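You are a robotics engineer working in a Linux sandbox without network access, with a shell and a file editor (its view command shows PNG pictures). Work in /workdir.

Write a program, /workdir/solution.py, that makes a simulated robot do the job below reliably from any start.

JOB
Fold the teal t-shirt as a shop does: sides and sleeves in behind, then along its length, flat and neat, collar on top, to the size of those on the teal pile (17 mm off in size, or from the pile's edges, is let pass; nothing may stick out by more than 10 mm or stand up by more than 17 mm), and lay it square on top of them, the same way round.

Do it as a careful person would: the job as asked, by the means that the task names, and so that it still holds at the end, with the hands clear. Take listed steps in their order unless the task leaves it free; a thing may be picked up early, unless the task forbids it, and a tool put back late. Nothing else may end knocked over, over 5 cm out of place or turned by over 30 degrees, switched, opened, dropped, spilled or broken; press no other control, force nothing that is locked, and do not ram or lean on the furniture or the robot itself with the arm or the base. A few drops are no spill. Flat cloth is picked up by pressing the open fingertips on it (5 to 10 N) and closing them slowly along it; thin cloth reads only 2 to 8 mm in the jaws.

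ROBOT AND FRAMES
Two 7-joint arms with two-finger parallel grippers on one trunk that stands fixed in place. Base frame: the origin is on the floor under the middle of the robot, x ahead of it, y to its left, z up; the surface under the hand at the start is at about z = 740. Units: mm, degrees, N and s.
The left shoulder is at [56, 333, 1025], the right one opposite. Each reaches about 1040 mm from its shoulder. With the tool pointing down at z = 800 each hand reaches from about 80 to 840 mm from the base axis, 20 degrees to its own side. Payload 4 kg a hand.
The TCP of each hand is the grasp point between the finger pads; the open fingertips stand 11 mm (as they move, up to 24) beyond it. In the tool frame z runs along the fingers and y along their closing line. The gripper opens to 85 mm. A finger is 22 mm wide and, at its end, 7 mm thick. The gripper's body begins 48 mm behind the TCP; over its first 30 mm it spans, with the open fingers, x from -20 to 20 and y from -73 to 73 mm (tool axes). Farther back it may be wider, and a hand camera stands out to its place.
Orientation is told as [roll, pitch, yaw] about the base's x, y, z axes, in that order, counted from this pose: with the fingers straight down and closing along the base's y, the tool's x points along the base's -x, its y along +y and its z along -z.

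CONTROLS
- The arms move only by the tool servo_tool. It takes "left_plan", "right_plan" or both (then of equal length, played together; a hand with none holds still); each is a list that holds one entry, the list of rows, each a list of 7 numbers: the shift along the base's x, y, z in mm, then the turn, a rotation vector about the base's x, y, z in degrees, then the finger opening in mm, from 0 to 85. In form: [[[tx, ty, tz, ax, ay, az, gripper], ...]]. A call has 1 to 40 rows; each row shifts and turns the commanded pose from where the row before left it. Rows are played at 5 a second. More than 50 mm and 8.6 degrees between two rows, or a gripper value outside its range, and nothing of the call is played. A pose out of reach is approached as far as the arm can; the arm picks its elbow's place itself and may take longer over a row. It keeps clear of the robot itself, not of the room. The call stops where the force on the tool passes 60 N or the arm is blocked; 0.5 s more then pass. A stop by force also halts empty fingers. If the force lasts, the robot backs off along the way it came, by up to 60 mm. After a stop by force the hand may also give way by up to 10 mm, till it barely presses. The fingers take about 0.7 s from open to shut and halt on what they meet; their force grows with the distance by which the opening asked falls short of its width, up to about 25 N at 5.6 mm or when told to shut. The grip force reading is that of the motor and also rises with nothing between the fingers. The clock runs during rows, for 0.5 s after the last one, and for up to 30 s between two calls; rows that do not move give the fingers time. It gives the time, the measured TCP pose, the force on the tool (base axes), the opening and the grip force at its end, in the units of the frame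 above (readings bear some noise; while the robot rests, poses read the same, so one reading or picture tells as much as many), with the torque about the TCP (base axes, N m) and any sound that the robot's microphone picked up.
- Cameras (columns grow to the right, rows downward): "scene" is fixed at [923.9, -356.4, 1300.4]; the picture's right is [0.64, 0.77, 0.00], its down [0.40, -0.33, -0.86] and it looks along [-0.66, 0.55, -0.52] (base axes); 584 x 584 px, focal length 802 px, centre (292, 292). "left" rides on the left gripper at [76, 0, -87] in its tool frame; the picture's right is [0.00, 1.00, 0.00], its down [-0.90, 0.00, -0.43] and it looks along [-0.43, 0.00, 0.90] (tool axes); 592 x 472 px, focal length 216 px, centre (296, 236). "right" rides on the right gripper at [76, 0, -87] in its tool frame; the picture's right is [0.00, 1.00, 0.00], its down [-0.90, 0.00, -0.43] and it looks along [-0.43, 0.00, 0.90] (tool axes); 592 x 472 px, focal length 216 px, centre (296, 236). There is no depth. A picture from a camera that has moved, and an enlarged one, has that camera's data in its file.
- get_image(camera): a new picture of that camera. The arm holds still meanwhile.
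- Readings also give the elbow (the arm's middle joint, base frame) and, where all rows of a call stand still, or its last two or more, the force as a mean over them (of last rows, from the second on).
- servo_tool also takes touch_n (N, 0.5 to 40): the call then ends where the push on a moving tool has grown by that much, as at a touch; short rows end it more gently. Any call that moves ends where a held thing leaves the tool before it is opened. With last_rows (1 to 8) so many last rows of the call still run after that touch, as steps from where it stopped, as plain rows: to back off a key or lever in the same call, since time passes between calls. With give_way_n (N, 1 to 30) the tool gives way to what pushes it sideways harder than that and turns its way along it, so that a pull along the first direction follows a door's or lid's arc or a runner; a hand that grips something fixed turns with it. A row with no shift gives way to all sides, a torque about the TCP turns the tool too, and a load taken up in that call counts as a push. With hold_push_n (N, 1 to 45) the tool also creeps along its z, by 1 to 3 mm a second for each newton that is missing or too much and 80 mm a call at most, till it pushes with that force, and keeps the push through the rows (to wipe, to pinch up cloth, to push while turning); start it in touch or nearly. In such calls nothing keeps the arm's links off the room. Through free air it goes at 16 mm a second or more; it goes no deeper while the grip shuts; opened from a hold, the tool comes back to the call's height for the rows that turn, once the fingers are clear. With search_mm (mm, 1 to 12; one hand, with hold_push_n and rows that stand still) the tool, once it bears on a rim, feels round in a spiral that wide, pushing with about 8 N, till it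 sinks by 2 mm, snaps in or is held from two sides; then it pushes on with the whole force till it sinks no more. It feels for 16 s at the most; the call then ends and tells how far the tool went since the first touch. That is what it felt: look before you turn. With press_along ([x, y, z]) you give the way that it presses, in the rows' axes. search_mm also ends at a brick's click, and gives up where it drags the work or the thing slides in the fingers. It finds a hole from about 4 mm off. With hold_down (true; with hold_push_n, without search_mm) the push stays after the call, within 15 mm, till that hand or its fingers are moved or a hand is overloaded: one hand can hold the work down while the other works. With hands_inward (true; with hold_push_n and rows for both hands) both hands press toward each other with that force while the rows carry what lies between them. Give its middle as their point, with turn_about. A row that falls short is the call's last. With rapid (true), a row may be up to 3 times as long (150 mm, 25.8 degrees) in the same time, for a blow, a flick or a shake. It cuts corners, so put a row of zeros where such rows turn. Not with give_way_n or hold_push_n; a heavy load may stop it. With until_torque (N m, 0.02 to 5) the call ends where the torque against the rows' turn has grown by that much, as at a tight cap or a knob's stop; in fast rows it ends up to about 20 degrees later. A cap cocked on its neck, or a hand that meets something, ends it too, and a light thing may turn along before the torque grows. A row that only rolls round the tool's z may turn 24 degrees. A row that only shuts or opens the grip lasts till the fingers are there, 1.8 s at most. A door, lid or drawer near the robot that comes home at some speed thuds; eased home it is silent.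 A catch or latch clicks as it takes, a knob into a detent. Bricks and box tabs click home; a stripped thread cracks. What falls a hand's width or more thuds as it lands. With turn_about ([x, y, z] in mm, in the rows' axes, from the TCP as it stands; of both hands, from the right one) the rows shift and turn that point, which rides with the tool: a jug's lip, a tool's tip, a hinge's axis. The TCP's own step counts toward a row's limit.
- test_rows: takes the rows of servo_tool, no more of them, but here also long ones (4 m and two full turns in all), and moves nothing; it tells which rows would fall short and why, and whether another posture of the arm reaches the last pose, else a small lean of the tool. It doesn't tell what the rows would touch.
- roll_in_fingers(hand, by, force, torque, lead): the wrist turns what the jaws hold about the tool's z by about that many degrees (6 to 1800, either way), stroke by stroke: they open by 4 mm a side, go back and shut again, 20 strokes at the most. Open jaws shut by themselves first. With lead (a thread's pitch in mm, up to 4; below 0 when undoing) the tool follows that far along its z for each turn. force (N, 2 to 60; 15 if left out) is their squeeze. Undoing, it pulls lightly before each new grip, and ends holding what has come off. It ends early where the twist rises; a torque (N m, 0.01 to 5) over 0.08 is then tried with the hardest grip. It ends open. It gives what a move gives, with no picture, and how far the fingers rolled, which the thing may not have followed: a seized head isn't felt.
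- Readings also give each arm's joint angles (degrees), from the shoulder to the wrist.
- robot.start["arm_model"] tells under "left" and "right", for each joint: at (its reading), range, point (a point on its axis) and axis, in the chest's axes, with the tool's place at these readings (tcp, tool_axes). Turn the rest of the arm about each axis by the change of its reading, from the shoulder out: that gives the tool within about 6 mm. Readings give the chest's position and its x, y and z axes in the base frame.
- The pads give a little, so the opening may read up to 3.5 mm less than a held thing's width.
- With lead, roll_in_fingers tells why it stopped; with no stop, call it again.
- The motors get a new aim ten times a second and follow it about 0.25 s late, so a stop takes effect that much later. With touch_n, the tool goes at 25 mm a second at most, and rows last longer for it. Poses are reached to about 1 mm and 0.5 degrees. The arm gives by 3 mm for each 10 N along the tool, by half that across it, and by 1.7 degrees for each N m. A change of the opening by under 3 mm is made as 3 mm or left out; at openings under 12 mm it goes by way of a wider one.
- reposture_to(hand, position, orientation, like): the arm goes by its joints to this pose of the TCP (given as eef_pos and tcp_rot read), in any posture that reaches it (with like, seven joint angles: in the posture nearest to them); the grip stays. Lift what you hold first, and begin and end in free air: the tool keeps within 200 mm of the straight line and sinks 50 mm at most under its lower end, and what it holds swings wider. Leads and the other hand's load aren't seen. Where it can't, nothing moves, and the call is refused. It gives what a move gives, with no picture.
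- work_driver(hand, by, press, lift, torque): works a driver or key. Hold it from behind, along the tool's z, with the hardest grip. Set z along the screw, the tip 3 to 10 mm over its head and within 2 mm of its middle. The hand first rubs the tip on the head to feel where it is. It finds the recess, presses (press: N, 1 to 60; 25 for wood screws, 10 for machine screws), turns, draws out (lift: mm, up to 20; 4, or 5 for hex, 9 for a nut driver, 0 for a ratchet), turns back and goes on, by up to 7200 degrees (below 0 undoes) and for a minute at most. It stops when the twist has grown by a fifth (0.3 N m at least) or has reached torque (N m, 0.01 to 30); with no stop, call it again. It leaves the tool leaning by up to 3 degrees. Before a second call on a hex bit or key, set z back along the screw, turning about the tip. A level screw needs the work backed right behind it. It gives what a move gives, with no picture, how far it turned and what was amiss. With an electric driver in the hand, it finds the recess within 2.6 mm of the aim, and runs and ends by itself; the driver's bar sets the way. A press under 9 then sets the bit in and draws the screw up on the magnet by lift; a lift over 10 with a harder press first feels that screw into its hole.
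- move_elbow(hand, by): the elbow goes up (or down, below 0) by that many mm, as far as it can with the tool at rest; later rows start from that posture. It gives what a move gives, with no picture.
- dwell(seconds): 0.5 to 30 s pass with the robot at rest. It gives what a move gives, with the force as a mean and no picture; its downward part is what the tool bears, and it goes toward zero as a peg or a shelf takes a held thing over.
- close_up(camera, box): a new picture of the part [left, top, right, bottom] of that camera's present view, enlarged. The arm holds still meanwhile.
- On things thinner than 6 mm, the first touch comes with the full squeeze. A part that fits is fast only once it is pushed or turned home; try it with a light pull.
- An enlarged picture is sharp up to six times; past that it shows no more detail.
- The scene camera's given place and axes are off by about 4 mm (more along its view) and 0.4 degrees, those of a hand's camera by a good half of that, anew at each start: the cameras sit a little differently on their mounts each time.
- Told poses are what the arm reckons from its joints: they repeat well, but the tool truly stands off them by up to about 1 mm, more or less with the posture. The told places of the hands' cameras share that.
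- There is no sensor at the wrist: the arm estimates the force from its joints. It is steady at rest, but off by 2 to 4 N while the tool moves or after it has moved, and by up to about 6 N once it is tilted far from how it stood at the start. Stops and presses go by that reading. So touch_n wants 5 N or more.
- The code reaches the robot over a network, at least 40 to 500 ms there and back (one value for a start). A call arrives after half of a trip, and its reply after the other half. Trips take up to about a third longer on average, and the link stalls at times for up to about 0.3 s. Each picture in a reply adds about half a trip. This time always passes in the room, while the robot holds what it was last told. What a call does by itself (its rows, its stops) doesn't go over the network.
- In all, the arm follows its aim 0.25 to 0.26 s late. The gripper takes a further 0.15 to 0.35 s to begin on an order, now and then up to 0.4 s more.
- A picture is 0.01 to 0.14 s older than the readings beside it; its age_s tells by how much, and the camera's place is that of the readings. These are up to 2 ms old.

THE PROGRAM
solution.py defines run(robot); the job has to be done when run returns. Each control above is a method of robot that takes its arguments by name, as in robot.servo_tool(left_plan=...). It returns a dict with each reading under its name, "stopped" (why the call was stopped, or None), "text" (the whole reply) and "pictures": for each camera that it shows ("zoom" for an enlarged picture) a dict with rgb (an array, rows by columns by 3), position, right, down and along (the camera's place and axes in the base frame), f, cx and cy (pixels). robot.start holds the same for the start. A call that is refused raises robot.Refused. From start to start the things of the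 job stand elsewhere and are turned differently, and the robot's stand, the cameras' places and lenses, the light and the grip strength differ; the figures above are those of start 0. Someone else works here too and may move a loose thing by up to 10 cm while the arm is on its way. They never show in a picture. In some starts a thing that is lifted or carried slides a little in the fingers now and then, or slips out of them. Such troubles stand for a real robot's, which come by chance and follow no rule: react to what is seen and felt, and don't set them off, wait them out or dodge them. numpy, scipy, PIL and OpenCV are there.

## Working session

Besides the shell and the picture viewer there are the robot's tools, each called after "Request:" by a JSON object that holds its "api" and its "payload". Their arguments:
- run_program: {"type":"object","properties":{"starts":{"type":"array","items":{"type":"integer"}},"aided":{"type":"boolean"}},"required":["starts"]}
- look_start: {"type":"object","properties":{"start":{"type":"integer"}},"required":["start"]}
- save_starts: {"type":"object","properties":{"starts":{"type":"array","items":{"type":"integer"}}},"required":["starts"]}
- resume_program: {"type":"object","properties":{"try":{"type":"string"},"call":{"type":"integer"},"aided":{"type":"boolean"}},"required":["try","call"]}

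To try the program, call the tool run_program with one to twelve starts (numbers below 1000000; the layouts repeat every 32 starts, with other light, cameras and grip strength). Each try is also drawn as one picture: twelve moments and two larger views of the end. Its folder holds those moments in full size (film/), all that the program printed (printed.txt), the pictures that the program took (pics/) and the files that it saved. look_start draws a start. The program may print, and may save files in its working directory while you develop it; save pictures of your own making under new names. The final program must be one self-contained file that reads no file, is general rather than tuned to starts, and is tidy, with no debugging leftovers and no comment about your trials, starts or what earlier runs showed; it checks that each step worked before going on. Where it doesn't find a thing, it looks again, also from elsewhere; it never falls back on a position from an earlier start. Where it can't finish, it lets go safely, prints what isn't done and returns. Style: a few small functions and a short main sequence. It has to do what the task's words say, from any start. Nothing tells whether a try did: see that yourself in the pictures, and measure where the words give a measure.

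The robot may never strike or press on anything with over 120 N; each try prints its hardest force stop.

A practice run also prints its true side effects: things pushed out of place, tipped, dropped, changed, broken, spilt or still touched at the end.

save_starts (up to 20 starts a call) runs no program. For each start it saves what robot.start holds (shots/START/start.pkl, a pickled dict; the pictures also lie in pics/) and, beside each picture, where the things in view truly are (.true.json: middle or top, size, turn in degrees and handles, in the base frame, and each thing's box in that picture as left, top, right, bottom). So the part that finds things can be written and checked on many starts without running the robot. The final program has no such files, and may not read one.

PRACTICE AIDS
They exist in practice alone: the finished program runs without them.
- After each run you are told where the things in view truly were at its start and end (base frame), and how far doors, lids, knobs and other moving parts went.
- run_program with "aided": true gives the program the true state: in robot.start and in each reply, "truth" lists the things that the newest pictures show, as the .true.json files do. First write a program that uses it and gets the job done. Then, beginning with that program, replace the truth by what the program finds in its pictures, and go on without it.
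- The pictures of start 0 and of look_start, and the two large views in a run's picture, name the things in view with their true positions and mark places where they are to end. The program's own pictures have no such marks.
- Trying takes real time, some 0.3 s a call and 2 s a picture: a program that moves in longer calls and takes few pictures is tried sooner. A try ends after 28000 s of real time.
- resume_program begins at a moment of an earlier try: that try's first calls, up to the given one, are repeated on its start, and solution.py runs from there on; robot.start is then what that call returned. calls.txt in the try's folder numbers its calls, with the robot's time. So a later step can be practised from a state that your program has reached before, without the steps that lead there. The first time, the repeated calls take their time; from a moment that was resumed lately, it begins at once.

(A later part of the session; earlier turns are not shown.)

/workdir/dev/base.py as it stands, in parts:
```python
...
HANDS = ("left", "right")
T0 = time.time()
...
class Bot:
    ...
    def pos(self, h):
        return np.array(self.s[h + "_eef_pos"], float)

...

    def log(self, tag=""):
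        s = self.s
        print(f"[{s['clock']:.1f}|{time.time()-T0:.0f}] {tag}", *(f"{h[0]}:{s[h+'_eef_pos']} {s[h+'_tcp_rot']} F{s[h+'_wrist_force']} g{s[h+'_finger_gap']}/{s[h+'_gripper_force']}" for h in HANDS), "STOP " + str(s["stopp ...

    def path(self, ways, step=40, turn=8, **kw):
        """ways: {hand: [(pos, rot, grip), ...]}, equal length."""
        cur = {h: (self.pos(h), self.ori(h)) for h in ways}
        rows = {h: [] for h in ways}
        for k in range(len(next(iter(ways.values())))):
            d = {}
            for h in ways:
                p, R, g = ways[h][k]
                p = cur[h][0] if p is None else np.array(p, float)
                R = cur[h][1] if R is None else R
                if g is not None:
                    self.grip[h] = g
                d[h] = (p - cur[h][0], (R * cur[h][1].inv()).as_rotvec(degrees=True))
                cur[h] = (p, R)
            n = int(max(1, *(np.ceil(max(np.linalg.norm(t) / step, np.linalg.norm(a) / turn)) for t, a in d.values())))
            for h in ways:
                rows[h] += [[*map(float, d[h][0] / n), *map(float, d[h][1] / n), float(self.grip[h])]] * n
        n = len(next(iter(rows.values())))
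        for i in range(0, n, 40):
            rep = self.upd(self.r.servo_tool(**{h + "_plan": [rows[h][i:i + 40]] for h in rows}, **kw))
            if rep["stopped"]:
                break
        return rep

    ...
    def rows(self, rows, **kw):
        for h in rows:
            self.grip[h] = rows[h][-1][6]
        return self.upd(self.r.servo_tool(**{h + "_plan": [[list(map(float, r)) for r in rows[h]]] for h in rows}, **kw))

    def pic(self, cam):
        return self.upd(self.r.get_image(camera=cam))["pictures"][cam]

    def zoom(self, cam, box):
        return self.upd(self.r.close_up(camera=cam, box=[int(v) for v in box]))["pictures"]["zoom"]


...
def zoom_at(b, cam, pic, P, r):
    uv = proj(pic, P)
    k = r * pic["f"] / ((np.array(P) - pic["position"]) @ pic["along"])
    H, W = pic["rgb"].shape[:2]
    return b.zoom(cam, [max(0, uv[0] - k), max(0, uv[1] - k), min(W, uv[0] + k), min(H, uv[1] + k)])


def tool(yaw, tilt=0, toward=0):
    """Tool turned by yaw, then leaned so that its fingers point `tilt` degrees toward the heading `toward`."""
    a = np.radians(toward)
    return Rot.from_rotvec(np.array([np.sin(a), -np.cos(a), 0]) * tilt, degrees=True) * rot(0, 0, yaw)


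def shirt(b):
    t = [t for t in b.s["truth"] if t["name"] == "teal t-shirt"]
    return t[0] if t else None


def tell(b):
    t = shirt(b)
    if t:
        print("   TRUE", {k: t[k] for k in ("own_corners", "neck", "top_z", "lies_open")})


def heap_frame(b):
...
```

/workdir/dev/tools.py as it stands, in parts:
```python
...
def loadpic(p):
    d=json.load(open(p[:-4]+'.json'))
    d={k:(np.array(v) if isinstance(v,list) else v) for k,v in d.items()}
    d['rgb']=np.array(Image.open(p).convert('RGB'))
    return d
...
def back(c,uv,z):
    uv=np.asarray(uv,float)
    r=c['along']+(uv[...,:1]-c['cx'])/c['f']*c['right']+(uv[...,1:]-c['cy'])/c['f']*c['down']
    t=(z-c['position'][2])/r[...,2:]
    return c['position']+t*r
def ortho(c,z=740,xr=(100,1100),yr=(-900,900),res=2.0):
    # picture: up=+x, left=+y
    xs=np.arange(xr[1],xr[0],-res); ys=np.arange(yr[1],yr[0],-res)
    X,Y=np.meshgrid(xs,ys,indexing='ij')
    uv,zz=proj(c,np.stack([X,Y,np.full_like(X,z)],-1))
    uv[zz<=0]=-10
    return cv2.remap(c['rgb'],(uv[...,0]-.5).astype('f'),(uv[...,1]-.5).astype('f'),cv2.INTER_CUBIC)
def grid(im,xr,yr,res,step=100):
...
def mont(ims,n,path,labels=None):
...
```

View /tmp/o.jpg

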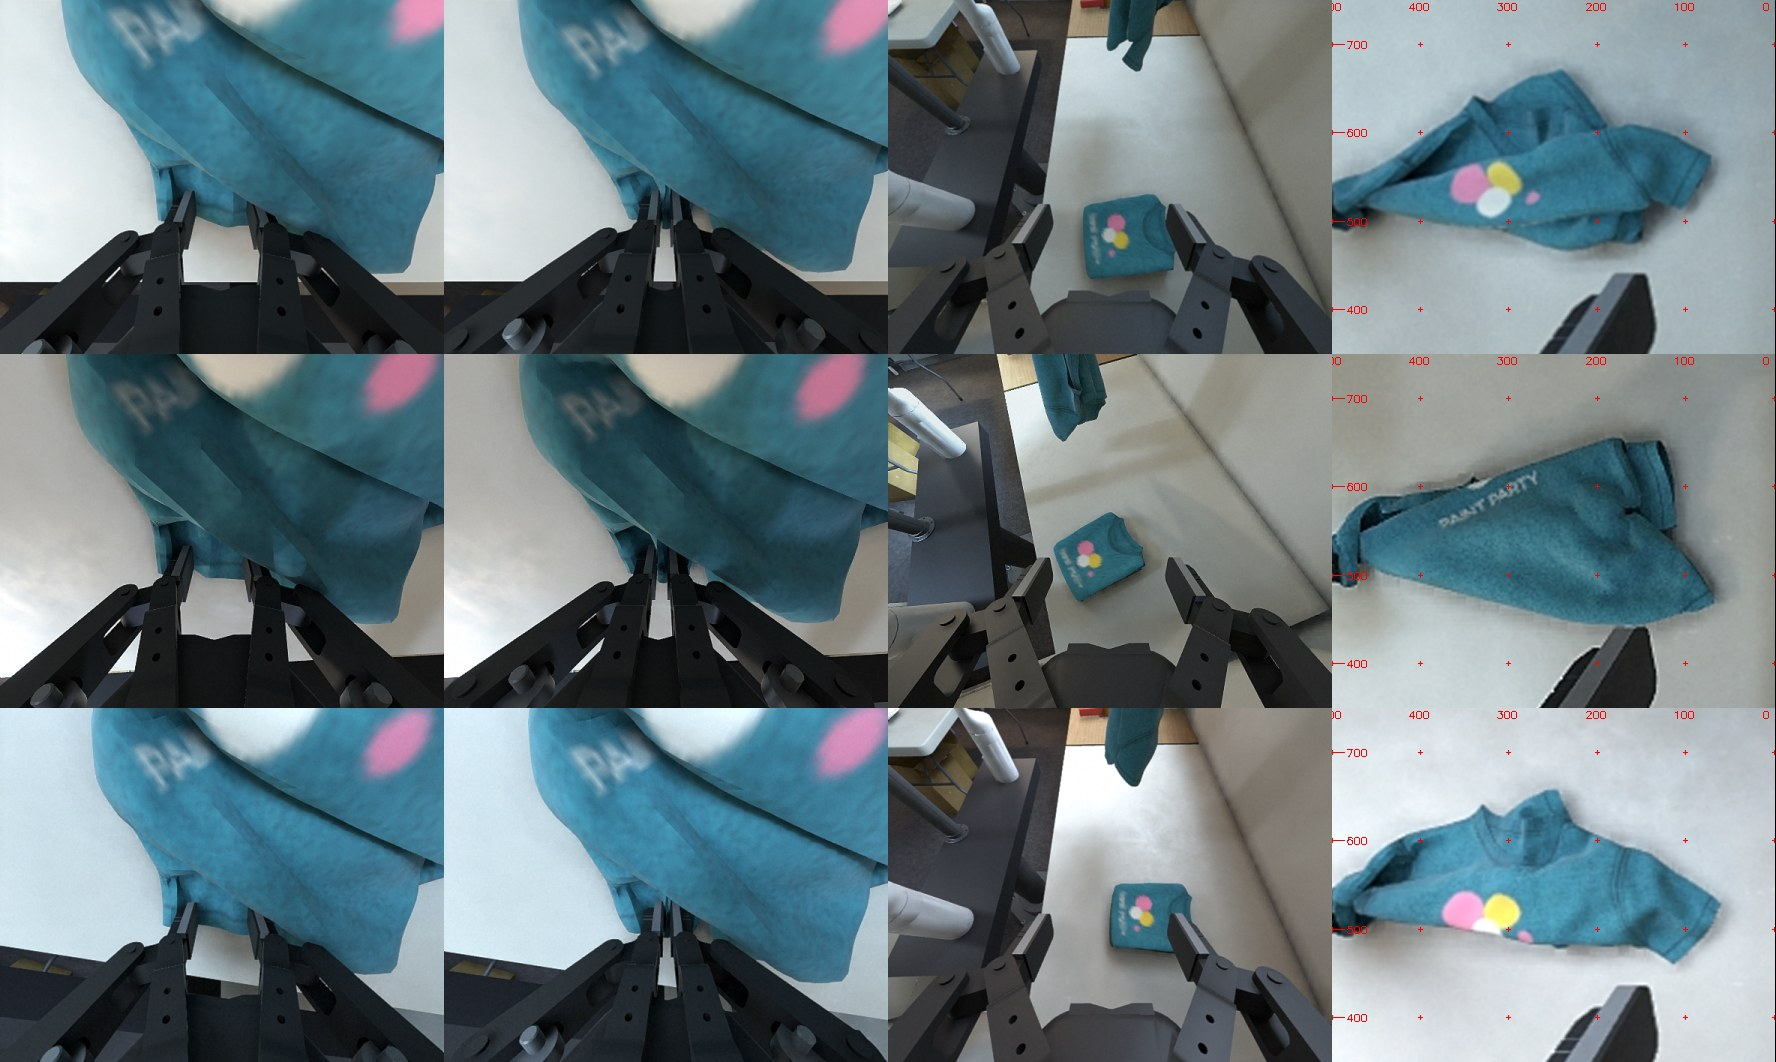

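```bash
cd /workdir; python3 - <<'E'
s=open('dev/base.py').read()
a=s.index('    def log(');b=s.index('    def path(')
s=s[:a]+'''    def log(self, tag=""):
        s = self.s
        i = lambda v: ",".join(f"{x:.0f}" for x in v)
        print(f"[{s['clock']:.0f}|{time.time()-T0:.0f}] {tag}", *(f"{h[0].upper()} {i(s[h+'_eef_pos'][:2])},{s[h+'_eef_pos'][2]} F{s[h+'_wrist_force'][2]:.0f} g{s[h+'_finger_gap']}/{s[h+'_gripper_force']:.0f} e{i(s[h+'_elbow'])}" for h in HANDS), "STOP " + str(s["stopped"])[:70] if s["stopped"] else "", *[l[:150] for l in s["text"].split("\\n") if "reach" in l or "sound" in l or "clear" in l])

'''+s[b:]
s=s.replace('''print("   TRUE", {k: t[k] for k in ("own_corners", "neck", "top_z", "lies_open")})''','''print("   TRUE", np.array(t["own_corners"] + [t["neck"]]).astype(int).tolist(), t["top_z"], t["lies_open"])''')
s+='''

def start_no(b):
    L = {(480, 50): 9, (536, 100): 2, (482, -40): 22, (537, -34): 13, (592, 35): 24, (492, 0): 25, (527, 79): 1, (549, -19): 14, (556, 79): 15, (581, 58): 31, (553, 33): 23, (523, 24): 16}
    c = [t for t in b.r.start["truth"] if t["name"] == "teal t-shirt"][0]["centre"]
    return L.get((int(c[0]), int(c[1])), -1)
'''
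open('dev/base.py','w').write(s)
E
cat > dev/e3.py <<'E'


def pinch(b, hands, var):
    e = 0.02
    if var == 0:
        b.rows({h: [[0, 0, -4, 0, 0, 0, 40]] * 2 + [[e, 0, 0, 0, 0, 0, 40]] for h in hands}, hold_push_n=7); b.log("push")
        b.rows({h: [[e, 0, 0, 0, 0, 0, 0]] * 5 for h in hands}, hold_push_n=7)
    elif var == 1:
        b.rows({h: [[e, 0, 0, 0, 0, 0, g] for g in (40, 40, 40, 32, 24, 16, 0, 0, 0, 0)] for h in hands}, hold_push_n=7)
    else:
        b.rows({h: [[0, 0, (762.5 - b.pos(h)[2]) / 2, 0, 0, 0, 40]] * 2 + [[e, 0, 0, 0, 0, 0, 40]] + [[0, 0, .4, 0, 0, 0, 0]] * 5 for h in hands})
    b.log("shut")


def run(robot):
    b = Bot(robot)
    n = start_no(b)
    var = {9: 0, 22: 1, 2: 2, 13: 0, 24: 1, 25: 2}[n]
    f, ang = heap_frame(b)
    p = f(405, 105)
    b.path({"left": [([500, 300, 1000], tool(90), 40), ([*p, 880], tool(180 + ang), 40), ([*p, 778], None, 40)], "right": [([500, -300, 1100], tool(-90), 85), ([520, -300, 1150], tool(-180, 25), 85), (None, None, None)]})
    b.log("above")
    pinch(b, ["left"], var)
    b.path({"left": [([*p, 900], None, 0), ([550, 0, 1280], tool(180, 45, -30), 0), ([550, -30, 1200], tool(180, 35, -30), 0), ([540, 400, 800], tool(180), 0)], "right": [(None, None, None)] * 3 + [([520, -50, 1150], None, 85)]}, step=45); b.log("laid")
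    b.pic("right"); tell(b)
    t = shirt(b)
    q = np.array(t["own_corners"][2][:2]); d = np.array(t["neck"][:2]) - q; d /= np.linalg.norm(d)
    q = q + 15 * d
    a = np.degrees(np.arctan2(d[1], d[0]))
    b.path({"right": [([*q, 860], tool(a - 90 - 180 + 90), 40), ([*q, 778], None, 40)]}); b.log("above")
    pinch(b, ["right"], var)
    yc = 150
    W = {9: 380, 22: 400, 2: 400, 13: 390, 24: 380, 25: 410}[n] / 2
    b.path({"left": [([540, 380, 900], None, 0), ([650, yc + W, 1220], tool(180, 40, 0), 0)], "right": [([540, 30, 900], None, 0), ([650, yc - W, 1220], tool(-90, 40, 0), 0)]}, step=45); b.log("hang")
    print(b.s["left_wrist_force"], b.s["right_wrist_force"])
    b.pic("left"); b.pic("right"); b.pic("scene"); tell(b)
    b.path({"left": [([780, yc + W, 1150], tool(180, 40, 0), 0), ([700, yc + W, 1000], tool(180, 25, 0), 0), ([420, yc + W, 780], tool(180), 0)], "right": [([780, yc - W, 1150], tool(-90, 40, 0), 0), ([700, yc - W, 1000], tool(-90, 25, 0), 0), ([420, yc - W, 780], tool(-90), 0)]}, step=45); b.log("laid")
    b.rows({h: [[0, 0, .1, 0, 0, 0, 40]] * 4 + [[0, 0, 40, 0, 0, 0, 85]] * 2 for h in HANDS})
    b.path({"left": [([500, yc + 150, 1150], tool(180, 25), 85)], "right": [([500, yc - 300, 1150], tool(-180, 25), 85)]}); b.log("look")
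    b.pic("left"); b.pic("right"); tell(b)
    b.zoom("left", [200, 0, 550, 280])
E
cat dev/base.py dev/e3.py > solution.py
```

```text
(no output)
```

Request:
{"api": "run_program", "payload": {"starts": [9,22,2,13,24,25], "aided": true}}

```text
start 9: the program ran to its end; ended at 38 s after 18 calls; force stops 0; side effects: none; picture: runs/006_start9/film.png
truly, at the start (base frame, mm): teal t-shirt middle [480.0, 50.0, 764.0], its own corners (two of the hem, then the upper outer ends) [[476.0, 80.0, 741.0], [462.0, 59.0, 741.0], [499.0, -1.0, 741.0], [401.0, 73.0, 747.0]], the middle of its top edge [541.0, 44.0, 750.0], 23% lying open; folded teal t-shirt middle [544.0, -399.0, 792.0], turned -85.0 degrees; folded teal t-shirt middle [551.0, -389.0, 771.0], turned -83.0 degrees; folded teal t-shirt middle [547.0, -398.0, 750.0], turned -86.0 degrees
truly, at the end (base frame, mm): teal t-shirt middle [524.0, 160.0, 746.0], its own corners (two of the hem, then the upper outer ends) [[720.0, 307.0, 745.0], [720.0, 6.0, 749.0], [427.0, -54.0, 749.0], [415.0, 319.0, 744.0]], the middle of its top edge [530.0, 150.0, 746.0], 69% lying open; folded teal t-shirt middle [544.0, -399.0, 792.0], turned -85.0 degrees
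[6|7] above L 405,105,776.8 F1 g40.5/0 e277,193,1358 R 520,-300,1150.9 F-1 g85.1/0 e78,-340,1445 
[7|16] push L 405,105,764.7 F6 g40.5/0 e284,189,1352 R 520,-300,1150.8 F-1 g85.1/0 e78,-340,1445 
[9|34] shut L 406,105,766.5 F6 g4.0/23 e283,189,1353 R 520,-300,1150.9 F-1 g85.1/0 e78,-340,1445 
[16|98] laid L 539,400,795.6 F2 g4.0/23 e337,356,1341 R 520,-50,1149.0 F-0 g85.1/0 e188,-292,1424 
   TRUE [[594, 227, 743], [639, 130, 750], [527, 2, 741], [534, 389, 756], [610, 224, 766]] 797.0 0.32
[19|132] above L 539,400,795.9 F1 g4.0/23 e336,355,1341 R 532,16,777.6 F1 g40.5/0 e406,-226,1241 
[20|142] push L 539,400,796.0 F1 g4.0/22 e336,355,1341 R 532,16,768.4 F2 g40.5/0 e408,-225,1236 
[23|171] shut L 539,400,796.0 F1 g4.0/22 e336,355,1341 R 532,18,766.6 F7 g4.4/23 e409,-225,1235 
[26|200] hang L 650,340,1220.0 F-3 g4.0/23 e138,331,1438 R 651,-42,1217.2 F0 g4.0/23 e260,-281,1392 
[0.7, 1.6, -2.9] [1.2, -1.1, 0.1]
   TRUE [[689, 335, 906], [693, 30, 887], [668, -53, 1198], [673, 333, 1186], [716, 155, 1106]] 1226.0 0.19
[31|250] laid L 422,340,779.7 F0 g4.0/23 e291,328,1376 R 419,-40,779.7 F-1 g4.0/23 e370,-265,1302 
[37|280] look L 500,299,1149.2 F-0 g85.1/0 e58,336,1446 R 500,-150,1149.3 F1 g85.1/0 e117,-337,1442 
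   TRUE [[720, 307, 745], [720, 6, 749], [427, -54, 749], [415, 319, 744], [530, 150, 746]] 773.0 0.69

start 22: the program ran to its end; ended at 43 s after 16 calls; force stops 0; side effects: none; picture: runs/006_start22/film.png
truly, at the start (base frame, mm): teal t-shirt middle [482.0, -40.0, 764.0], its own corners (two of the hem, then the upper outer ends) [[470.0, -11.0, 741.0], [461.0, -35.0, 741.0], [511.0, -85.0, 741.0], [399.0, -35.0, 747.0]], the middle of its top edge [542.0, -32.0, 750.0], 23% lying open; folded teal t-shirt middle [618.0, -333.0, 792.0], turned -94.0 degrees; folded teal t-shirt middle [624.0, -331.0, 771.0], turned -93.0 degrees; folded teal t-shirt middle [618.0, -338.0, 750.0], turned -96.0 degrees
truly, at the end (base frame, mm): teal t-shirt middle [460.0, 96.0, 752.0], its own corners (two of the hem, then the upper outer ends) [[644.0, 181.0, 742.0], [534.0, -62.0, 743.0], [426.0, -66.0, 757.0], [401.0, 326.0, 746.0]], the middle of its top edge [467.0, 89.0, 772.0], 45% lying open; folded teal t-shirt middle [618.0, -333.0, 792.0], turned -94.0 degrees; folded teal t-shirt middle [624.0, -331.0, 771.0], turned -93.0 degrees
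[6|8] above L 396,-2,777.8 F1 g40.0/0 e244,114,1336 R 520,-300,1149.7 F-1 g85.1/0 e77,-336,1445 
[13|60] shut L 397,-3,766.5 F7 g3.8/33 e248,109,1330 R 520,-300,1149.6 F-1 g85.1/0 e77,-336,1445 
[19|133] laid L 540,401,796.7 F2 g3.8/33 e342,325,1337 R 520,-51,1149.7 F1 g85.1/0 e172,-277,1427 
   TRUE [[617, 195, 753], [660, 65, 742], [533, 43, 741], [528, 384, 758], [633, 199, 756]] 789.0 0.38
[22|163] above L 538,400,796.5 F1 g3.8/33 e342,325,1337 R 541,56,778.2 F0 g40.0/0 e387,-173,1238 
[27|210] shut L 538,400,796.5 F1 g3.8/32 e342,325,1338 R 541,58,769.6 F7 g7.0/30 e389,-171,1233 
[30|246] hang L 651,344,1220.9 F1 g3.8/33 e141,319,1438 R 649,-49,1215.5 F-1 g6.4/28 e236,-277,1403 
[-0.9, -7.0, 0.8] [-3.1, 6.6, -0.8]
   TRUE [[707, 166, 983], [705, -61, 1092], [670, -63, 1194], [665, 323, 1186], [644, 107, 1232]] 1265.0 0.18
[35|305] laid L 421,352,780.7 F1 g3.8/33 e291,310,1376 R 424,-49,782.8 F2 g6.4/27 e345,-249,1324 
[42|330] look L 501,300,1150.4 F1 g85.1/0 e59,337,1446 R 500,-151,1149.5 F0 g85.1/0 e109,-328,1443 
   TRUE [[644, 181, 742], [534, -62, 743], [426, -66, 757], [401, 326, 746], [467, 89, 772]] 788.0 0.45

start 2: the program ran to its end; ended at 41 s after 16 calls; force stops 0; side effects: none; picture: runs/006_start2/film.png
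truly, at the start (base frame, mm): teal t-shirt middle [536.0, 100.0, 764.0], its own corners (two of the hem, then the upper outer ends) [[535.0, 131.0, 741.0], [519.0, 111.0, 741.0], [550.0, 48.0, 741.0], [460.0, 131.0, 747.0]], the middle of its top edge [596.0, 89.0, 750.0], 23% lying open; folded teal t-shirt middle [489.0, -298.0, 792.0], turned -80.0 degrees; folded teal t-shirt middle [495.0, -287.0, 771.0], turned -79.0 degrees; folded teal t-shirt middle [491.0, -294.0, 750.0], turned -81.0 degrees
truly, at the end (base frame, mm): teal t-shirt middle [516.0, 155.0, 748.0], its own corners (two of the hem, then the upper outer ends) [[707.0, 298.0, 753.0], [678.0, -11.0, 743.0], [429.0, -67.0, 744.0], [412.0, 341.0, 742.0]], the middle of its top edge [545.0, 146.0, 746.0], 62% lying open; folded teal t-shirt middle [489.0, -298.0, 792.0], turned -80.0 degrees; folded teal t-shirt middle [495.0, -287.0, 771.0], turned -79.0 degrees; folded teal t-shirt middle [491.0, -294.0, 750.0], turned -81.0 degrees
[6|7] above L 467,162,777.8 F1 g40.5/0 e308,232,1350 R 520,-300,1150.3 F-2 g85.1/0 e80,-340,1445 
[13|64] shut L 467,162,766.7 F2 g4.4/7 e315,229,1344 R 520,-300,1150.3 F-2 g85.1/0 e80,-341,1445 
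[20|134] laid L 540,401,797.7 F-3 g4.4/8 e336,361,1341 R 520,-50,1150.3 F-1 g85.1/0 e188,-291,1424 
   TRUE [[578, 186, 746], [623, 117, 742], [602, 2, 747], [533, 394, 757], [597, 199, 768]] 794.0 0.31
[23|169] above L 539,400,797.8 F-2 g4.4/8 e335,360,1342 R 602,18,778.3 F2 g40.0/0 e431,-224,1194 
[27|201] shut L 539,400,797.8 F-2 g4.4/7 e335,360,1342 R 602,17,765.5 F2 g2.9/25 e433,-224,1189 
[30|230] hang L 652,350,1220.5 F-1 g4.4/8 e139,334,1438 R 651,-50,1218.3 F-1 g2.9/25 e256,-287,1395 
[2.3, 0.9, -1.3] [-0.5, -0.6, -1.1]
   TRUE [[672, 302, 921], [663, 5, 943], [662, -64, 1205], [671, 353, 1185], [726, 156, 1114]] 1226.0 0.2
[34|275] laid L 419,350,780.2 F-1 g4.4/8 e291,342,1376 R 419,-50,780.2 F1 g2.9/25 e371,-277,1303 
[40|299] look L 499,300,1150.2 F0 g85.1/0 e58,336,1446 R 500,-150,1150.3 F-1 g85.1/0 e117,-339,1442 
   TRUE [[707, 298, 753], [678, -11, 743], [429, -67, 744], [412, 341, 742], [545, 146, 746]] 777.0 0.62

start 13: the program ran to its end; ended at 41 s after 18 calls; force stops 0; side effects: none; picture: runs/006_start13/film.png
truly, at the start (base frame, mm): teal t-shirt middle [537.0, -34.0, 764.0], its own corners (two of the hem, then the upper outer ends) [[531.0, -4.0, 741.0], [518.0, -26.0, 741.0], [559.0, -84.0, 741.0], [457.0, -15.0, 747.0]], the middle of its top edge [598.0, -36.0, 750.0], 23% lying open; folded teal t-shirt middle [498.0, -289.0, 792.0], turned -89.0 degrees; folded teal t-shirt middle [505.0, -283.0, 771.0], turned -88.0 degrees; folded teal t-shirt middle [498.0, -291.0, 750.0], turned -91.0 degrees
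truly, at the end (base frame, mm): teal t-shirt middle [471.0, 114.0, 750.0], its own corners (two of the hem, then the upper outer ends) [[662.0, 186.0, 742.0], [553.0, -81.0, 755.0], [427.0, -55.0, 746.0], [403.0, 321.0, 747.0]], the middle of its top edge [521.0, 127.0, 747.0], 51% lying open; folded teal t-shirt middle [498.0, -289.0, 792.0], turned -89.0 degrees; folded teal t-shirt middle [505.0, -283.0, 771.0], turned -88.0 degrees; folded teal t-shirt middle [498.0, -291.0, 750.0], turned -91.0 degrees
[6|6] above L 459,16,779.0 F1 g40.0/0 e290,141,1322 R 520,-300,1150.7 F-0 g85.1/0 e78,-340,1445 
[8|16] push L 459,16,766.1 F1 g40.0/0 e295,137,1316 R 520,-300,1150.5 F-0 g85.1/0 e78,-340,1445 
[11|45] shut L 460,16,766.6 F8 g3.9/37 e295,138,1316 R 520,-300,1150.6 F-0 g85.1/0 e78,-340,1445 
[17|121] laid L 540,400,795.0 F-1 g3.9/37 e338,346,1340 R 520,-50,1150.2 F-1 g85.1/0 e188,-291,1424 
   TRUE [[666, 158, 765], [660, 42, 746], [504, 31, 741], [534, 392, 754], [570, 185, 775]] 790.0 0.4
[21|166] above L 539,400,795.5 F-1 g3.9/37 e338,345,1340 R 510,44,778.5 F-0 g40.0/0 e398,-205,1242 
[22|181] push L 539,400,795.6 F-1 g3.9/37 e338,345,1340 R 510,45,766.4 F9 g40.9/2 e401,-203,1236 
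[25|219] shut L 539,400,795.5 F-1 g3.9/37 e338,345,1340 R 510,46,769.1 F7 g5.9/37 e400,-204,1238 
[28|268] hang L 651,344,1221.0 F-1 g3.9/37 e139,327,1438 R 649,-47,1214.7 F-0 g5.6/37 e257,-286,1394 
[1.3, -1.5, -0.9] [0.0, 4.1, -0.5]
   TRUE [[692, 196, 959], [714, -34, 1063], [676, -58, 1183], [674, 338, 1185], [720, 115, 1191]] 1227.0 0.19
[33|322] laid L 418,346,779.4 F0 g3.9/37 e292,325,1376 R 420,-45,780.2 F-0 g5.3/37 e372,-272,1301 
[39|344] look L 500,300,1150.2 F1 g85.1/0 e57,336,1446 R 499,-150,1150.5 F-1 g85.1/0 e116,-338,1442 
   TRUE [[662, 186, 742], [553, -81, 755], [427, -55, 746], [403, 321, 747], [521, 127, 747]] 773.0 0.51

start 24: the program ran to its end; ended at 50 s after 16 calls; force stops 0; side effects: none; picture: runs/006_start24/film.png
truly, at the start (base frame, mm): teal t-shirt middle [592.0, 35.0, 764.0], its own corners (two of the hem, then the upper outer ends) [[588.0, 65.0, 741.0], [574.0, 44.0, 741.0], [610.0, -17.0, 741.0], [514.0, 60.0, 747.0]], the middle of its top edge [652.0, 28.0, 750.0], 23% lying open; folded teal t-shirt middle [548.0, -321.0, 792.0], turned -109.0 degrees; folded teal t-shirt middle [553.0, -320.0, 771.0], turned -108.0 degrees; folded teal t-shirt middle [546.0, -323.0, 750.0], turned -110.0 degrees
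truly, at the end (base frame, mm): teal t-shirt middle [523.0, 146.0, 746.0], its own corners (two of the hem, then the upper outer ends) [[719.0, 306.0, 747.0], [719.0, -8.0, 747.0], [428.0, -63.0, 755.0], [412.0, 308.0, 742.0]], the middle of its top edge [525.0, 139.0, 746.0], 71% lying open; folded teal t-shirt middle [548.0, -321.0, 792.0], turned -109.0 degrees; folded teal t-shirt middle [553.0, -320.0, 771.0], turned -108.0 degrees; folded teal t-shirt middle [546.0, -323.0, 750.0], turned -110.0 degrees
[6|7] above L 518,92,779.1 F0 g40.4/0 e338,208,1316 R 521,-300,1150.9 F-1 g85.2/0 e78,-338,1445 
[15|88] shut L 519,90,766.6 F7 g5.2/3 e342,205,1311 R 520,-300,1150.9 F-1 g85.2/0 e78,-338,1445 
[22|155] laid L 539,400,797.0 F1 g3.6/28 e334,374,1341 R 521,-50,1149.5 F1 g85.2/0 e179,-283,1426 
   TRUE [[620, 215, 753], [677, 63, 743], [502, 6, 741], [530, 383, 760], [629, 198, 772]] 788.0 0.4
[25|180] above L 539,400,797.0 F1 g3.6/27 e334,374,1341 R 511,20,778.6 F3 g40.4/0 e387,-211,1262 
[34|269] shut L 539,400,797.1 F1 g3.6/28 e334,374,1341 R 510,20,767.2 F7 g4.0/19 e389,-207,1256 
[37|298] hang L 650,340,1219.8 F1 g3.6/28 e136,339,1439 R 650,-42,1216.7 F-0 g3.6/18 e249,-274,1397 
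[1.6, -2.8, 1.2] [5.0, -1.4, -0.5]
   TRUE [[687, 315, 902], [686, 13, 890], [669, -64, 1197], [664, 325, 1182], [719, 142, 1115]] 1222.0 0.18
[42|333] laid L 420,341,780.4 F1 g3.6/28 e290,343,1377 R 420,-40,779.9 F2 g3.6/18 e358,-255,1312 
[48|352] look L 500,300,1149.7 F1 g84.8/0 e59,335,1446 R 501,-150,1151.0 F-0 g85.2/0 e113,-333,1442 
   TRUE [[719, 306, 747], [719, -8, 747], [428, -63, 755], [412, 308, 742], [525, 139, 746]] 777.0 0.71

start 25: the program ran to its end; ended at 42 s after 16 calls; force stops 0; side effects: none; picture: runs/006_start25/film.png
truly, at the start (base frame, mm): teal t-shirt middle [492.0, 0.0, 764.0], its own corners (two of the hem, then the upper outer ends) [[482.0, 29.0, 741.0], [472.0, 5.0, 741.0], [521.0, -46.0, 741.0], [410.0, 6.0, 747.0]], the middle of its top edge [553.0, 8.0, 750.0], 23% lying open; folded teal t-shirt middle [574.0, -372.0, 792.0], turned -114.0 degrees; folded teal t-shirt middle [579.0, -367.0, 771.0], turned -113.0 degrees; folded teal t-shirt middle [571.0, -369.0, 750.0], turned -116.0 degrees
truly, at the end (base frame, mm): teal t-shirt middle [508.0, 152.0, 747.0], its own corners (two of the hem, then the upper outer ends) [[710.0, 298.0, 747.0], [677.0, -11.0, 743.0], [422.0, -72.0, 748.0], [408.0, 335.0, 743.0]], the middle of its top edge [537.0, 147.0, 746.0], 66% lying open; folded teal t-shirt middle [574.0, -372.0, 792.0], turned -114.0 degrees; folded teal t-shirt middle [579.0, -367.0, 771.0], turned -113.0 degrees
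[6|9] above L 407,38,777.8 F2 g40.4/0 e263,148,1345 R 520,-300,1149.8 F-0 g85.2/0 e78,-341,1445 
[10|35] shut L 407,38,766.7 F4 g4.0/21 e269,145,1339 R 520,-300,1149.9 F-0 g85.2/0 e78,-341,1445 
[16|103] laid L 540,401,797.2 F2 g4.0/20 e338,344,1340 R 520,-49,1149.4 F2 g85.2/0 e192,-292,1423 
   TRUE [[550, 197, 742], [571, 122, 742], [631, 3, 741], [533, 393, 756], [633, 216, 745]] 791.0 0.37
[20|138] above L 540,400,798.0 F1 g4.0/20 e338,343,1341 R 631,18,778.4 F-0 g40.4/0 e439,-216,1169 
[27|207] shut L 540,400,798.0 F1 g4.0/21 e338,343,1341 R 632,18,766.4 F2 g4.8/5 e440,-215,1164 
[30|236] hang L 651,355,1219.2 F0 g4.0/21 e140,329,1438 R 650,-55,1217.1 F1 g4.4/5 e259,-295,1394 
[3.1, 2.4, 0.2] [-0.6, -2.4, 1.1]
   TRUE [[675, 309, 913], [646, 11, 928], [661, -70, 1205], [671, 357, 1184], [718, 155, 1110]] 1226.0 0.18
[35|284] laid L 419,355,780.7 F2 g4.0/21 e291,329,1377 R 419,-54,781.3 F0 g4.4/5 e373,-282,1303 
[41|306] look L 500,299,1150.6 F1 g85.2/0 e57,337,1446 R 500,-151,1149.7 F2 g84.8/0 e119,-341,1441 
   TRUE [[710, 298, 747], [677, -11, 743], [422, -72, 748], [408, 335, 743], [537, 147, 746]] 772.0 0.66
```

```bash
cd /workdir; cat > /tmp/a.py <<'E'
import sys; sys.path.insert(0,'/workdir/dev')
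from tools import *
ims=[]
S=(9,22,2,13,24,25)
for s in S:
    fs=[f for f in sorted(glob.glob(f'runs/006_start{s}/pics/*.png')) if '/000_' not in f]
    ims.append(grid(ortho(loadpic(fs[0]),745,(380,780),(-120,430),1.3),(380,780),(-120,430),1.3))
    ims.append(grid(ortho(loadpic(fs[-1]),745,(380,780),(-120,430),1.3),(380,780),(-120,430),1.3))
mont(ims,4,'/tmp/o.jpg',np.repeat(S,2))
ims=[]
for s in (9,22):
    fs=[f for f in sorted(glob.glob(f'runs/006_start{s}/pics/*.png')) if '/000_' not in f]
    ims+=[cv2.resize(loadpic(fs[i])['rgb'],(444,354),interpolation=cv2.INTER_AREA) for i in (1,2,3)]
mont(ims,3,'/tmp/o2.jpg')
E
python3 /tmp/a.py
```

```text
Traceback (most recent call last):
  File "/tmp/a.py", line 9, in <module>
    mont(ims,4,'/tmp/o.jpg',np.repeat(S,2))
    ~~~~^^^^^^^^^^^^^^^^^^^^^^^^^^^^^^^^^^^
  File "/workdir/dev/tools.py", line 39, in mont
    if labels: cv2.putText(i,str(labels[k]),(4,i.shape[0]-6),0,.5,(255,0,255),1)
       ^^^^^^
ValueError: The truth value of an array with more than one element is ambiguous. Use a.any() or a.all()
```

View /tmp/o.jpg

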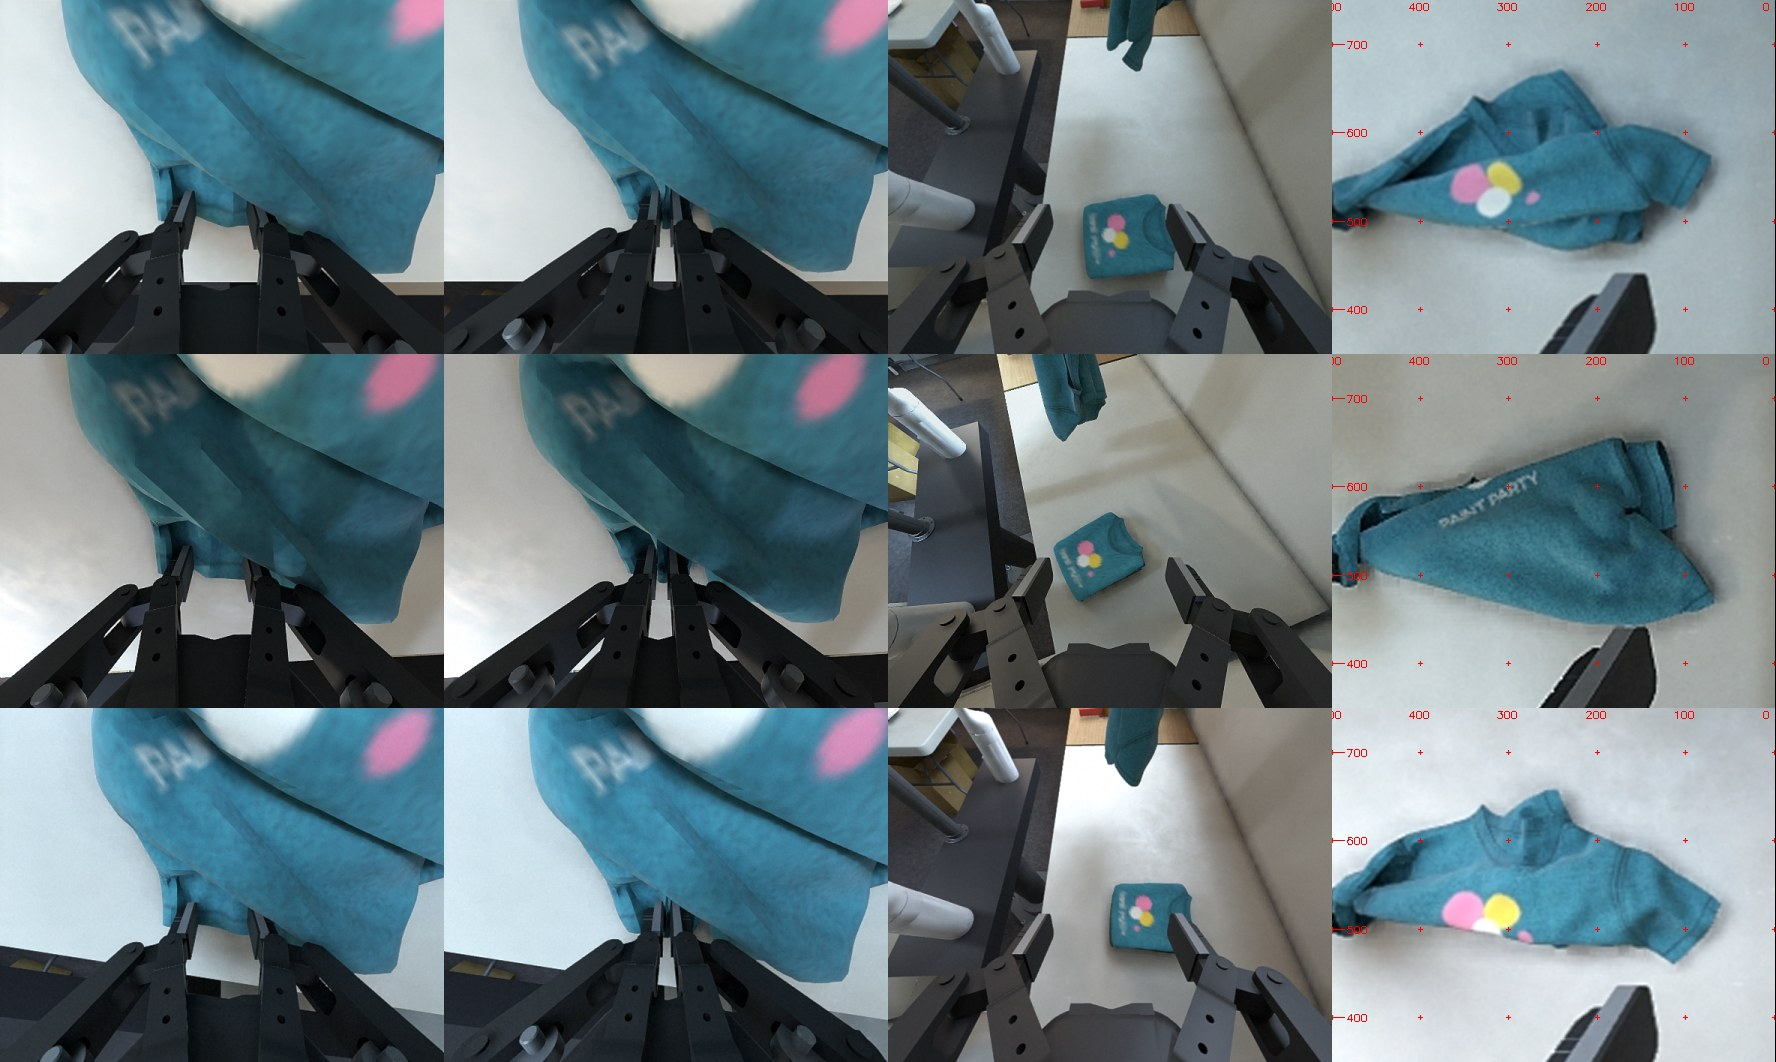

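View /tmp/o2.jpg

```text
The path /tmp/o2.jpg does not exist. Please provide a valid path.
```

```bash
cd /workdir; sed -i 's/if labels: cv2/if labels is not None: cv2/' dev/tools.py; python3 /tmp/a.py
```

```text
(no output)
```

View /tmp/o.jpg

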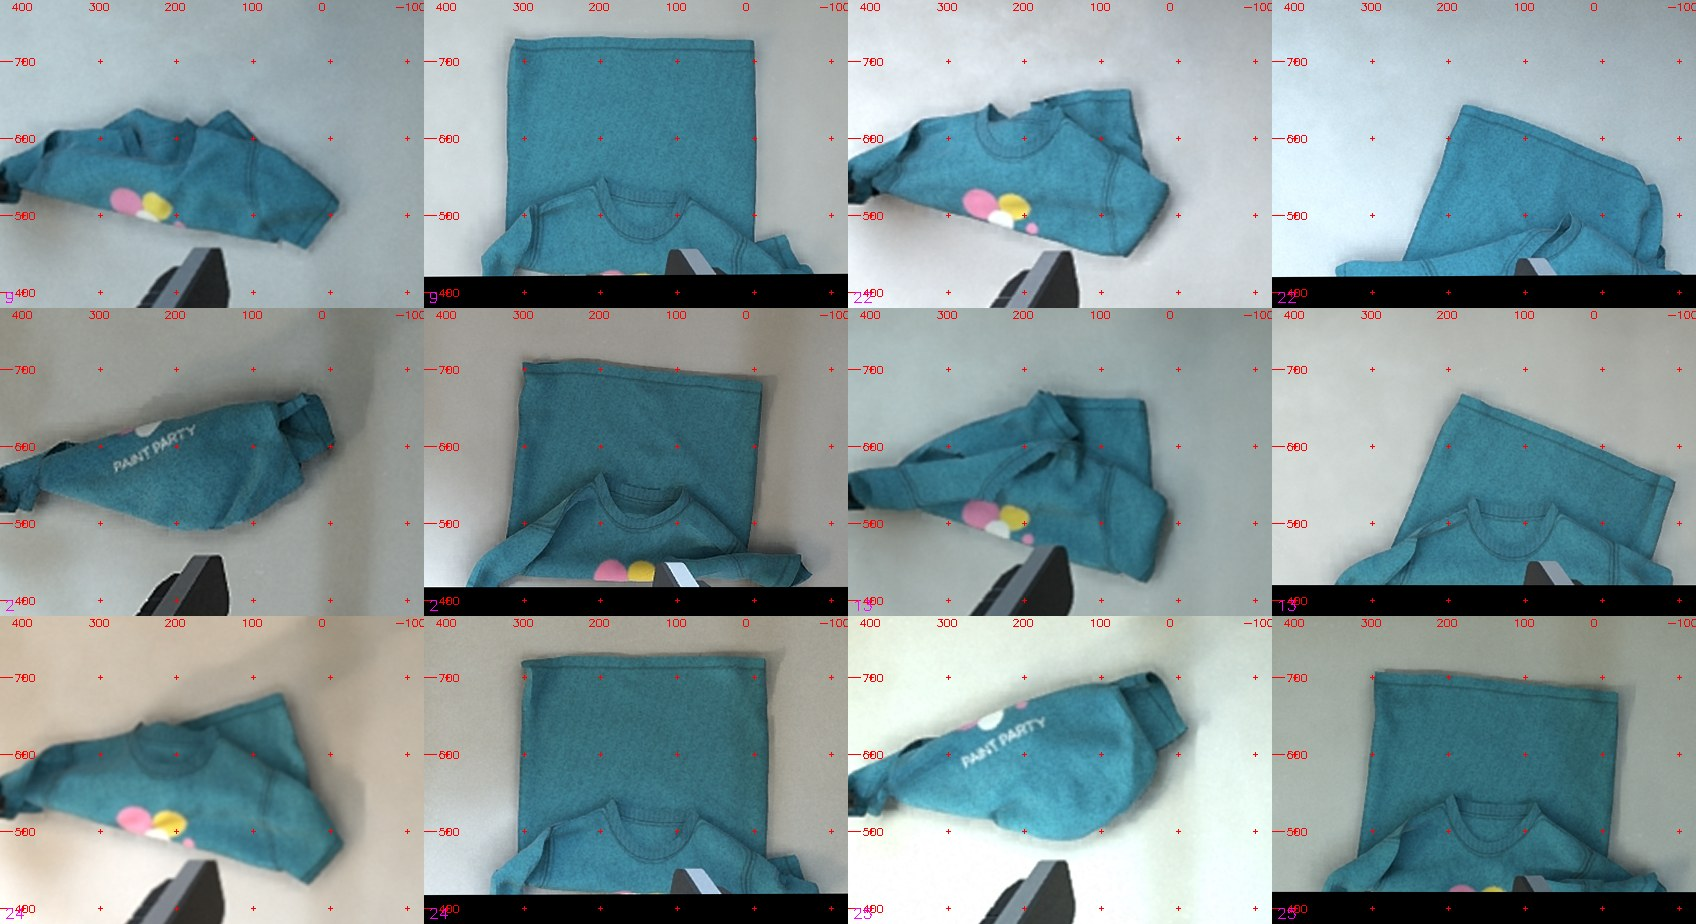

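View /tmp/o2.jpg

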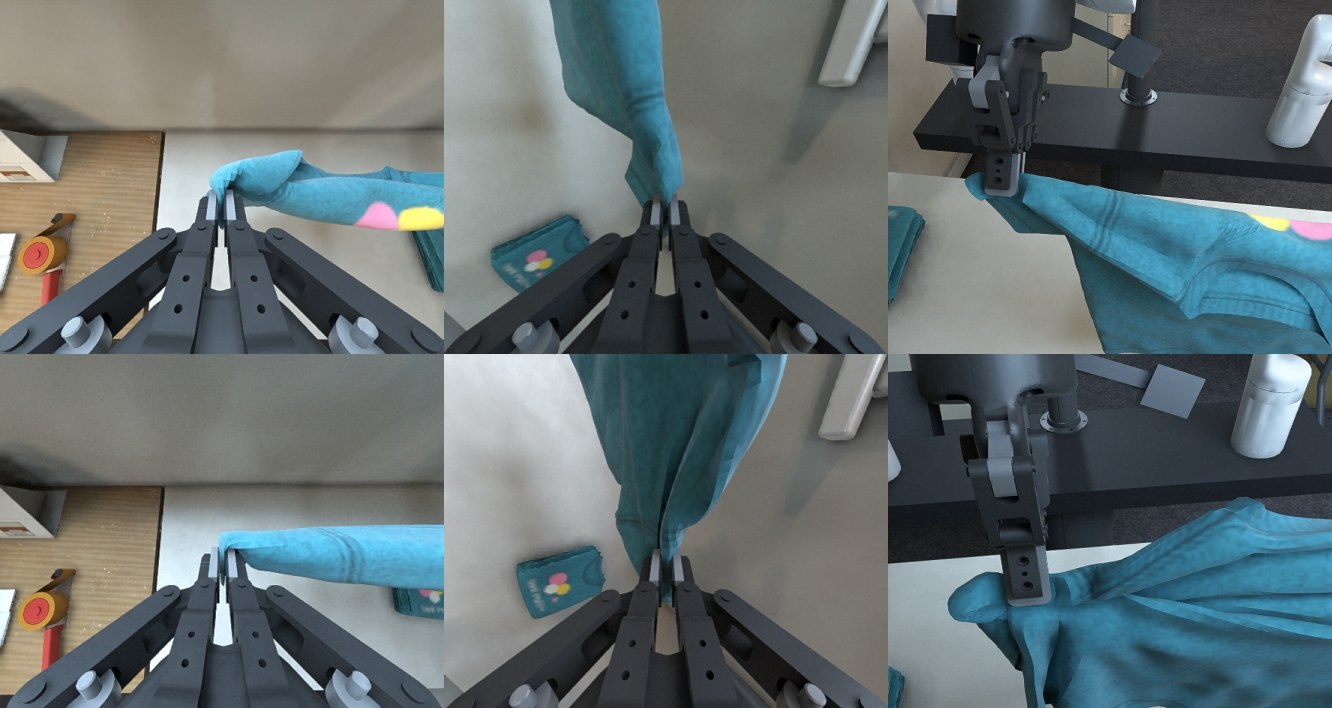

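```bash
cd /workdir; cat >> dev/base.py <<'E'


TZ = 740.0


def ext(g):
    return np.interp(g, [0, 20, 40, 60, 85], [24.1, 24.2, 22.5, 18.7, 10.7])


def tip(p, h, yaw, tilt=0, toward=0, g=0):
    """pose with the fingertips' lowest edge h above the table point p"""
    R = tool(yaw, tilt, toward)
    z = R.apply([0, 0, -1]); x = R.apply([-1, 0, 0])
    low = z * ext(g) - x * 11 * np.clip(x[2] * 8, -1, 1)
    return (np.array([p[0], p[1], TZ + h]) - low, R, g)


def pinch(b, hands, g=40, n=7):
    e = 0.02
    b.rows({h: [[0, 0, -3, 0, 0, 0, g]] * 2 + [[e, 0, 0, 0, 0, 0, g]] * 2 for h in hands}, hold_push_n=n, press_along=[0, 0, -1]); b.log("push")
    b.rows({h: [[e, 0, 0, 0, 0, 0, 0]] * 5 for h in hands}, hold_push_n=n, press_along=[0, 0, -1]); b.log("shut")


def letgo(b, hands, g=30, away=(0, 0, 25)):
    b.rows({h: [[0, 0, .1, 0, 0, 0, g]] * 4 + [[*away, 0, 0, 0, g]] * 3 for h in hands}); b.log("let go")


def look(b, x=560, y=150, z=1130, r=300):
    b.path({"left": [([x - 20, y + 10, z], tool(180, 20), 85)], "right": [([480, y - 400, 1050], tool(-180, 25), 85)]}); b.log("look")
    p = b.pic("left"); tell(b)
    zoom_at(b, "left", p, [x, y, 745], r)
E
cat > dev/e4.py <<'E'


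def run(robot):
    b = Bot(robot)
    b.pic("left")
    t = shirt(b)
    A = np.array(t["own_corners"][0][:2]) + [-14, -6]
    B = np.array(t["own_corners"][1][:2]) + [-14, 6]
    b.path({"left": [tip(A, 60, 180, 25, g=40), tip(A, 10, 180, 25, g=40)], "right": [tip(B, 60, 180, 25, g=40), tip(B, 10, 180, 25, g=40)]})
    pinch(b, HANDS)
    yc, W = 180, 138
    way = [(660, 150, 25), (450, 470, 35), (380, 470, 30), (380, 400, 25), (470, 230, 15), (760, 25, 25), (780, 8, 25)]
    b.path({h: [tip([x, yc + s * W], z, 180, a) for x, z, a in way[:3]] for h, s in (("left", 1), ("right", -1))}); b.log("hang")
    b.pic("scene"); tell(b)
    b.path({h: [tip([x, yc + s * W], z, 180, a) for x, z, a in way[3:]] for h, s in (("left", 1), ("right", -1))}); b.log("laid")
    b.pic("scene")
    letgo(b, HANDS)
    look(b, 570, yc)
E
cat dev/base.py dev/e4.py > solution.py
```

```text
(no output)
```

Request:
{"api": "resume_program", "payload": {"try": "006_start9", "call": 18, "aided": true}}

```text
start 9: the program ran to its end; ended at 58 s after 12 calls; force stops 0; side effects: none; picture: runs/007_start9/film.png
truly, at the start (base frame, mm): teal t-shirt middle [480.0, 50.0, 764.0], its own corners (two of the hem, then the upper outer ends) [[476.0, 80.0, 741.0], [462.0, 59.0, 741.0], [499.0, -1.0, 741.0], [401.0, 73.0, 747.0]], the middle of its top edge [541.0, 44.0, 750.0], 23% lying open; folded teal t-shirt middle [544.0, -399.0, 792.0], turned -85.0 degrees; folded teal t-shirt middle [551.0, -389.0, 771.0], turned -83.0 degrees; folded teal t-shirt middle [547.0, -398.0, 750.0], turned -86.0 degrees
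truly, at the end (base frame, mm): teal t-shirt middle [575.0, 188.0, 745.0], its own corners (two of the hem, then the upper outer ends) [[802.0, 337.0, 748.0], [796.0, 30.0, 752.0], [479.0, 17.0, 741.0], [488.0, 350.0, 741.0]], the middle of its top edge [377.0, 194.0, 742.0], 92% lying open; folded teal t-shirt middle [544.0, -399.0, 792.0], turned -85.0 degrees; folded teal t-shirt middle [551.0, -389.0, 771.0], turned -83.0 degrees; folded teal t-shirt middle [547.0, -398.0, 750.0], turned -86.0 degrees
[42|191] push L 708,300,766.0 F7 g40.9/1 e383,311,1294 R 707,12,766.4 F5 g40.1/0 e402,-183,1222 
[45|203] shut L 708,296,767.5 F7 g3.6/23 e382,313,1295 R 707,15,768.2 F7 g2.5/23 e401,-182,1222 
[48|223] hang L 374,322,1230.0 F-2 g3.6/23 e-82,349,1420 R 376,39,1231.9 F-0 g2.5/22 e143,-255,1430 
   TRUE [[391, 323, 1213], [388, 38, 1217], [360, 30, 873], [351, 345, 887], [303, 201, 821]] 1228.0 0.22
[52|244] laid L 781,318,774.4 F-1 g3.6/23 e410,323,1258 R 780,42,773.8 F2 g2.5/23 e423,-155,1147 
[55|257] let go L 780,319,850.4 F-1 g30.4/0 e382,323,1296 R 781,41,849.5 F1 g30.4/0 e414,-161,1177 
[58|259] look L 551,191,1130.0 F-1 g85.1/0 e149,296,1435 R 479,-220,1050.2 F-1 g85.1/0 e80,-341,1445 
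   TRUE [[802, 337, 748], [796, 30, 752], [479, 17, 741], [488, 350, 741], [377, 194, 742]] 772.0 0.92
```

```bash
cd /workdir; cat > dev/v.py <<'E'
# usage: v.py run [n]  -> montage of a try's pictures (zooms as top views)
import sys; sys.path.insert(0,'/workdir/dev')
from tools import *
r=sorted(glob.glob('/workdir/runs/'+sys.argv[1]+'*'))[-1]
fs=[f for f in sorted(glob.glob(r+'/pics/*.png')) if '/000_' not in f]
keep=sys.argv[2].split(',') if len(sys.argv)>2 else ['zoom','scene']
fs=[f for f in fs if any(k in f for k in keep)]
ims=[]
for f in fs:
    c=loadpic(f)
    if 'zoom' in f and c['along'][2]<-.8:
        m=back(c,[296,236],745); res=(back(c,[296,0],745)-m); R=np.linalg.norm(res)*1.0
        xr=(m[0]-R,m[0]+R); yr=(m[1]-R,m[1]+R)
        ims.append(grid(ortho(c,float(os.environ.get('Z',745)),xr,yr,R/240),xr,yr,R/240,50))
    else: ims.append(cv2.resize(c['rgb'],(480,480*c['rgb'].shape[0]//c['rgb'].shape[1]),interpolation=cv2.INTER_AREA))
mont(ims,min(len(ims),4 if len(ims)>6 else 3),'/tmp/o.jpg',[os.path.basename(f)[:-4] for f in fs]); print(r)
E
python3 dev/v.py 007
```

```text
/workdir/runs/007_start9
```

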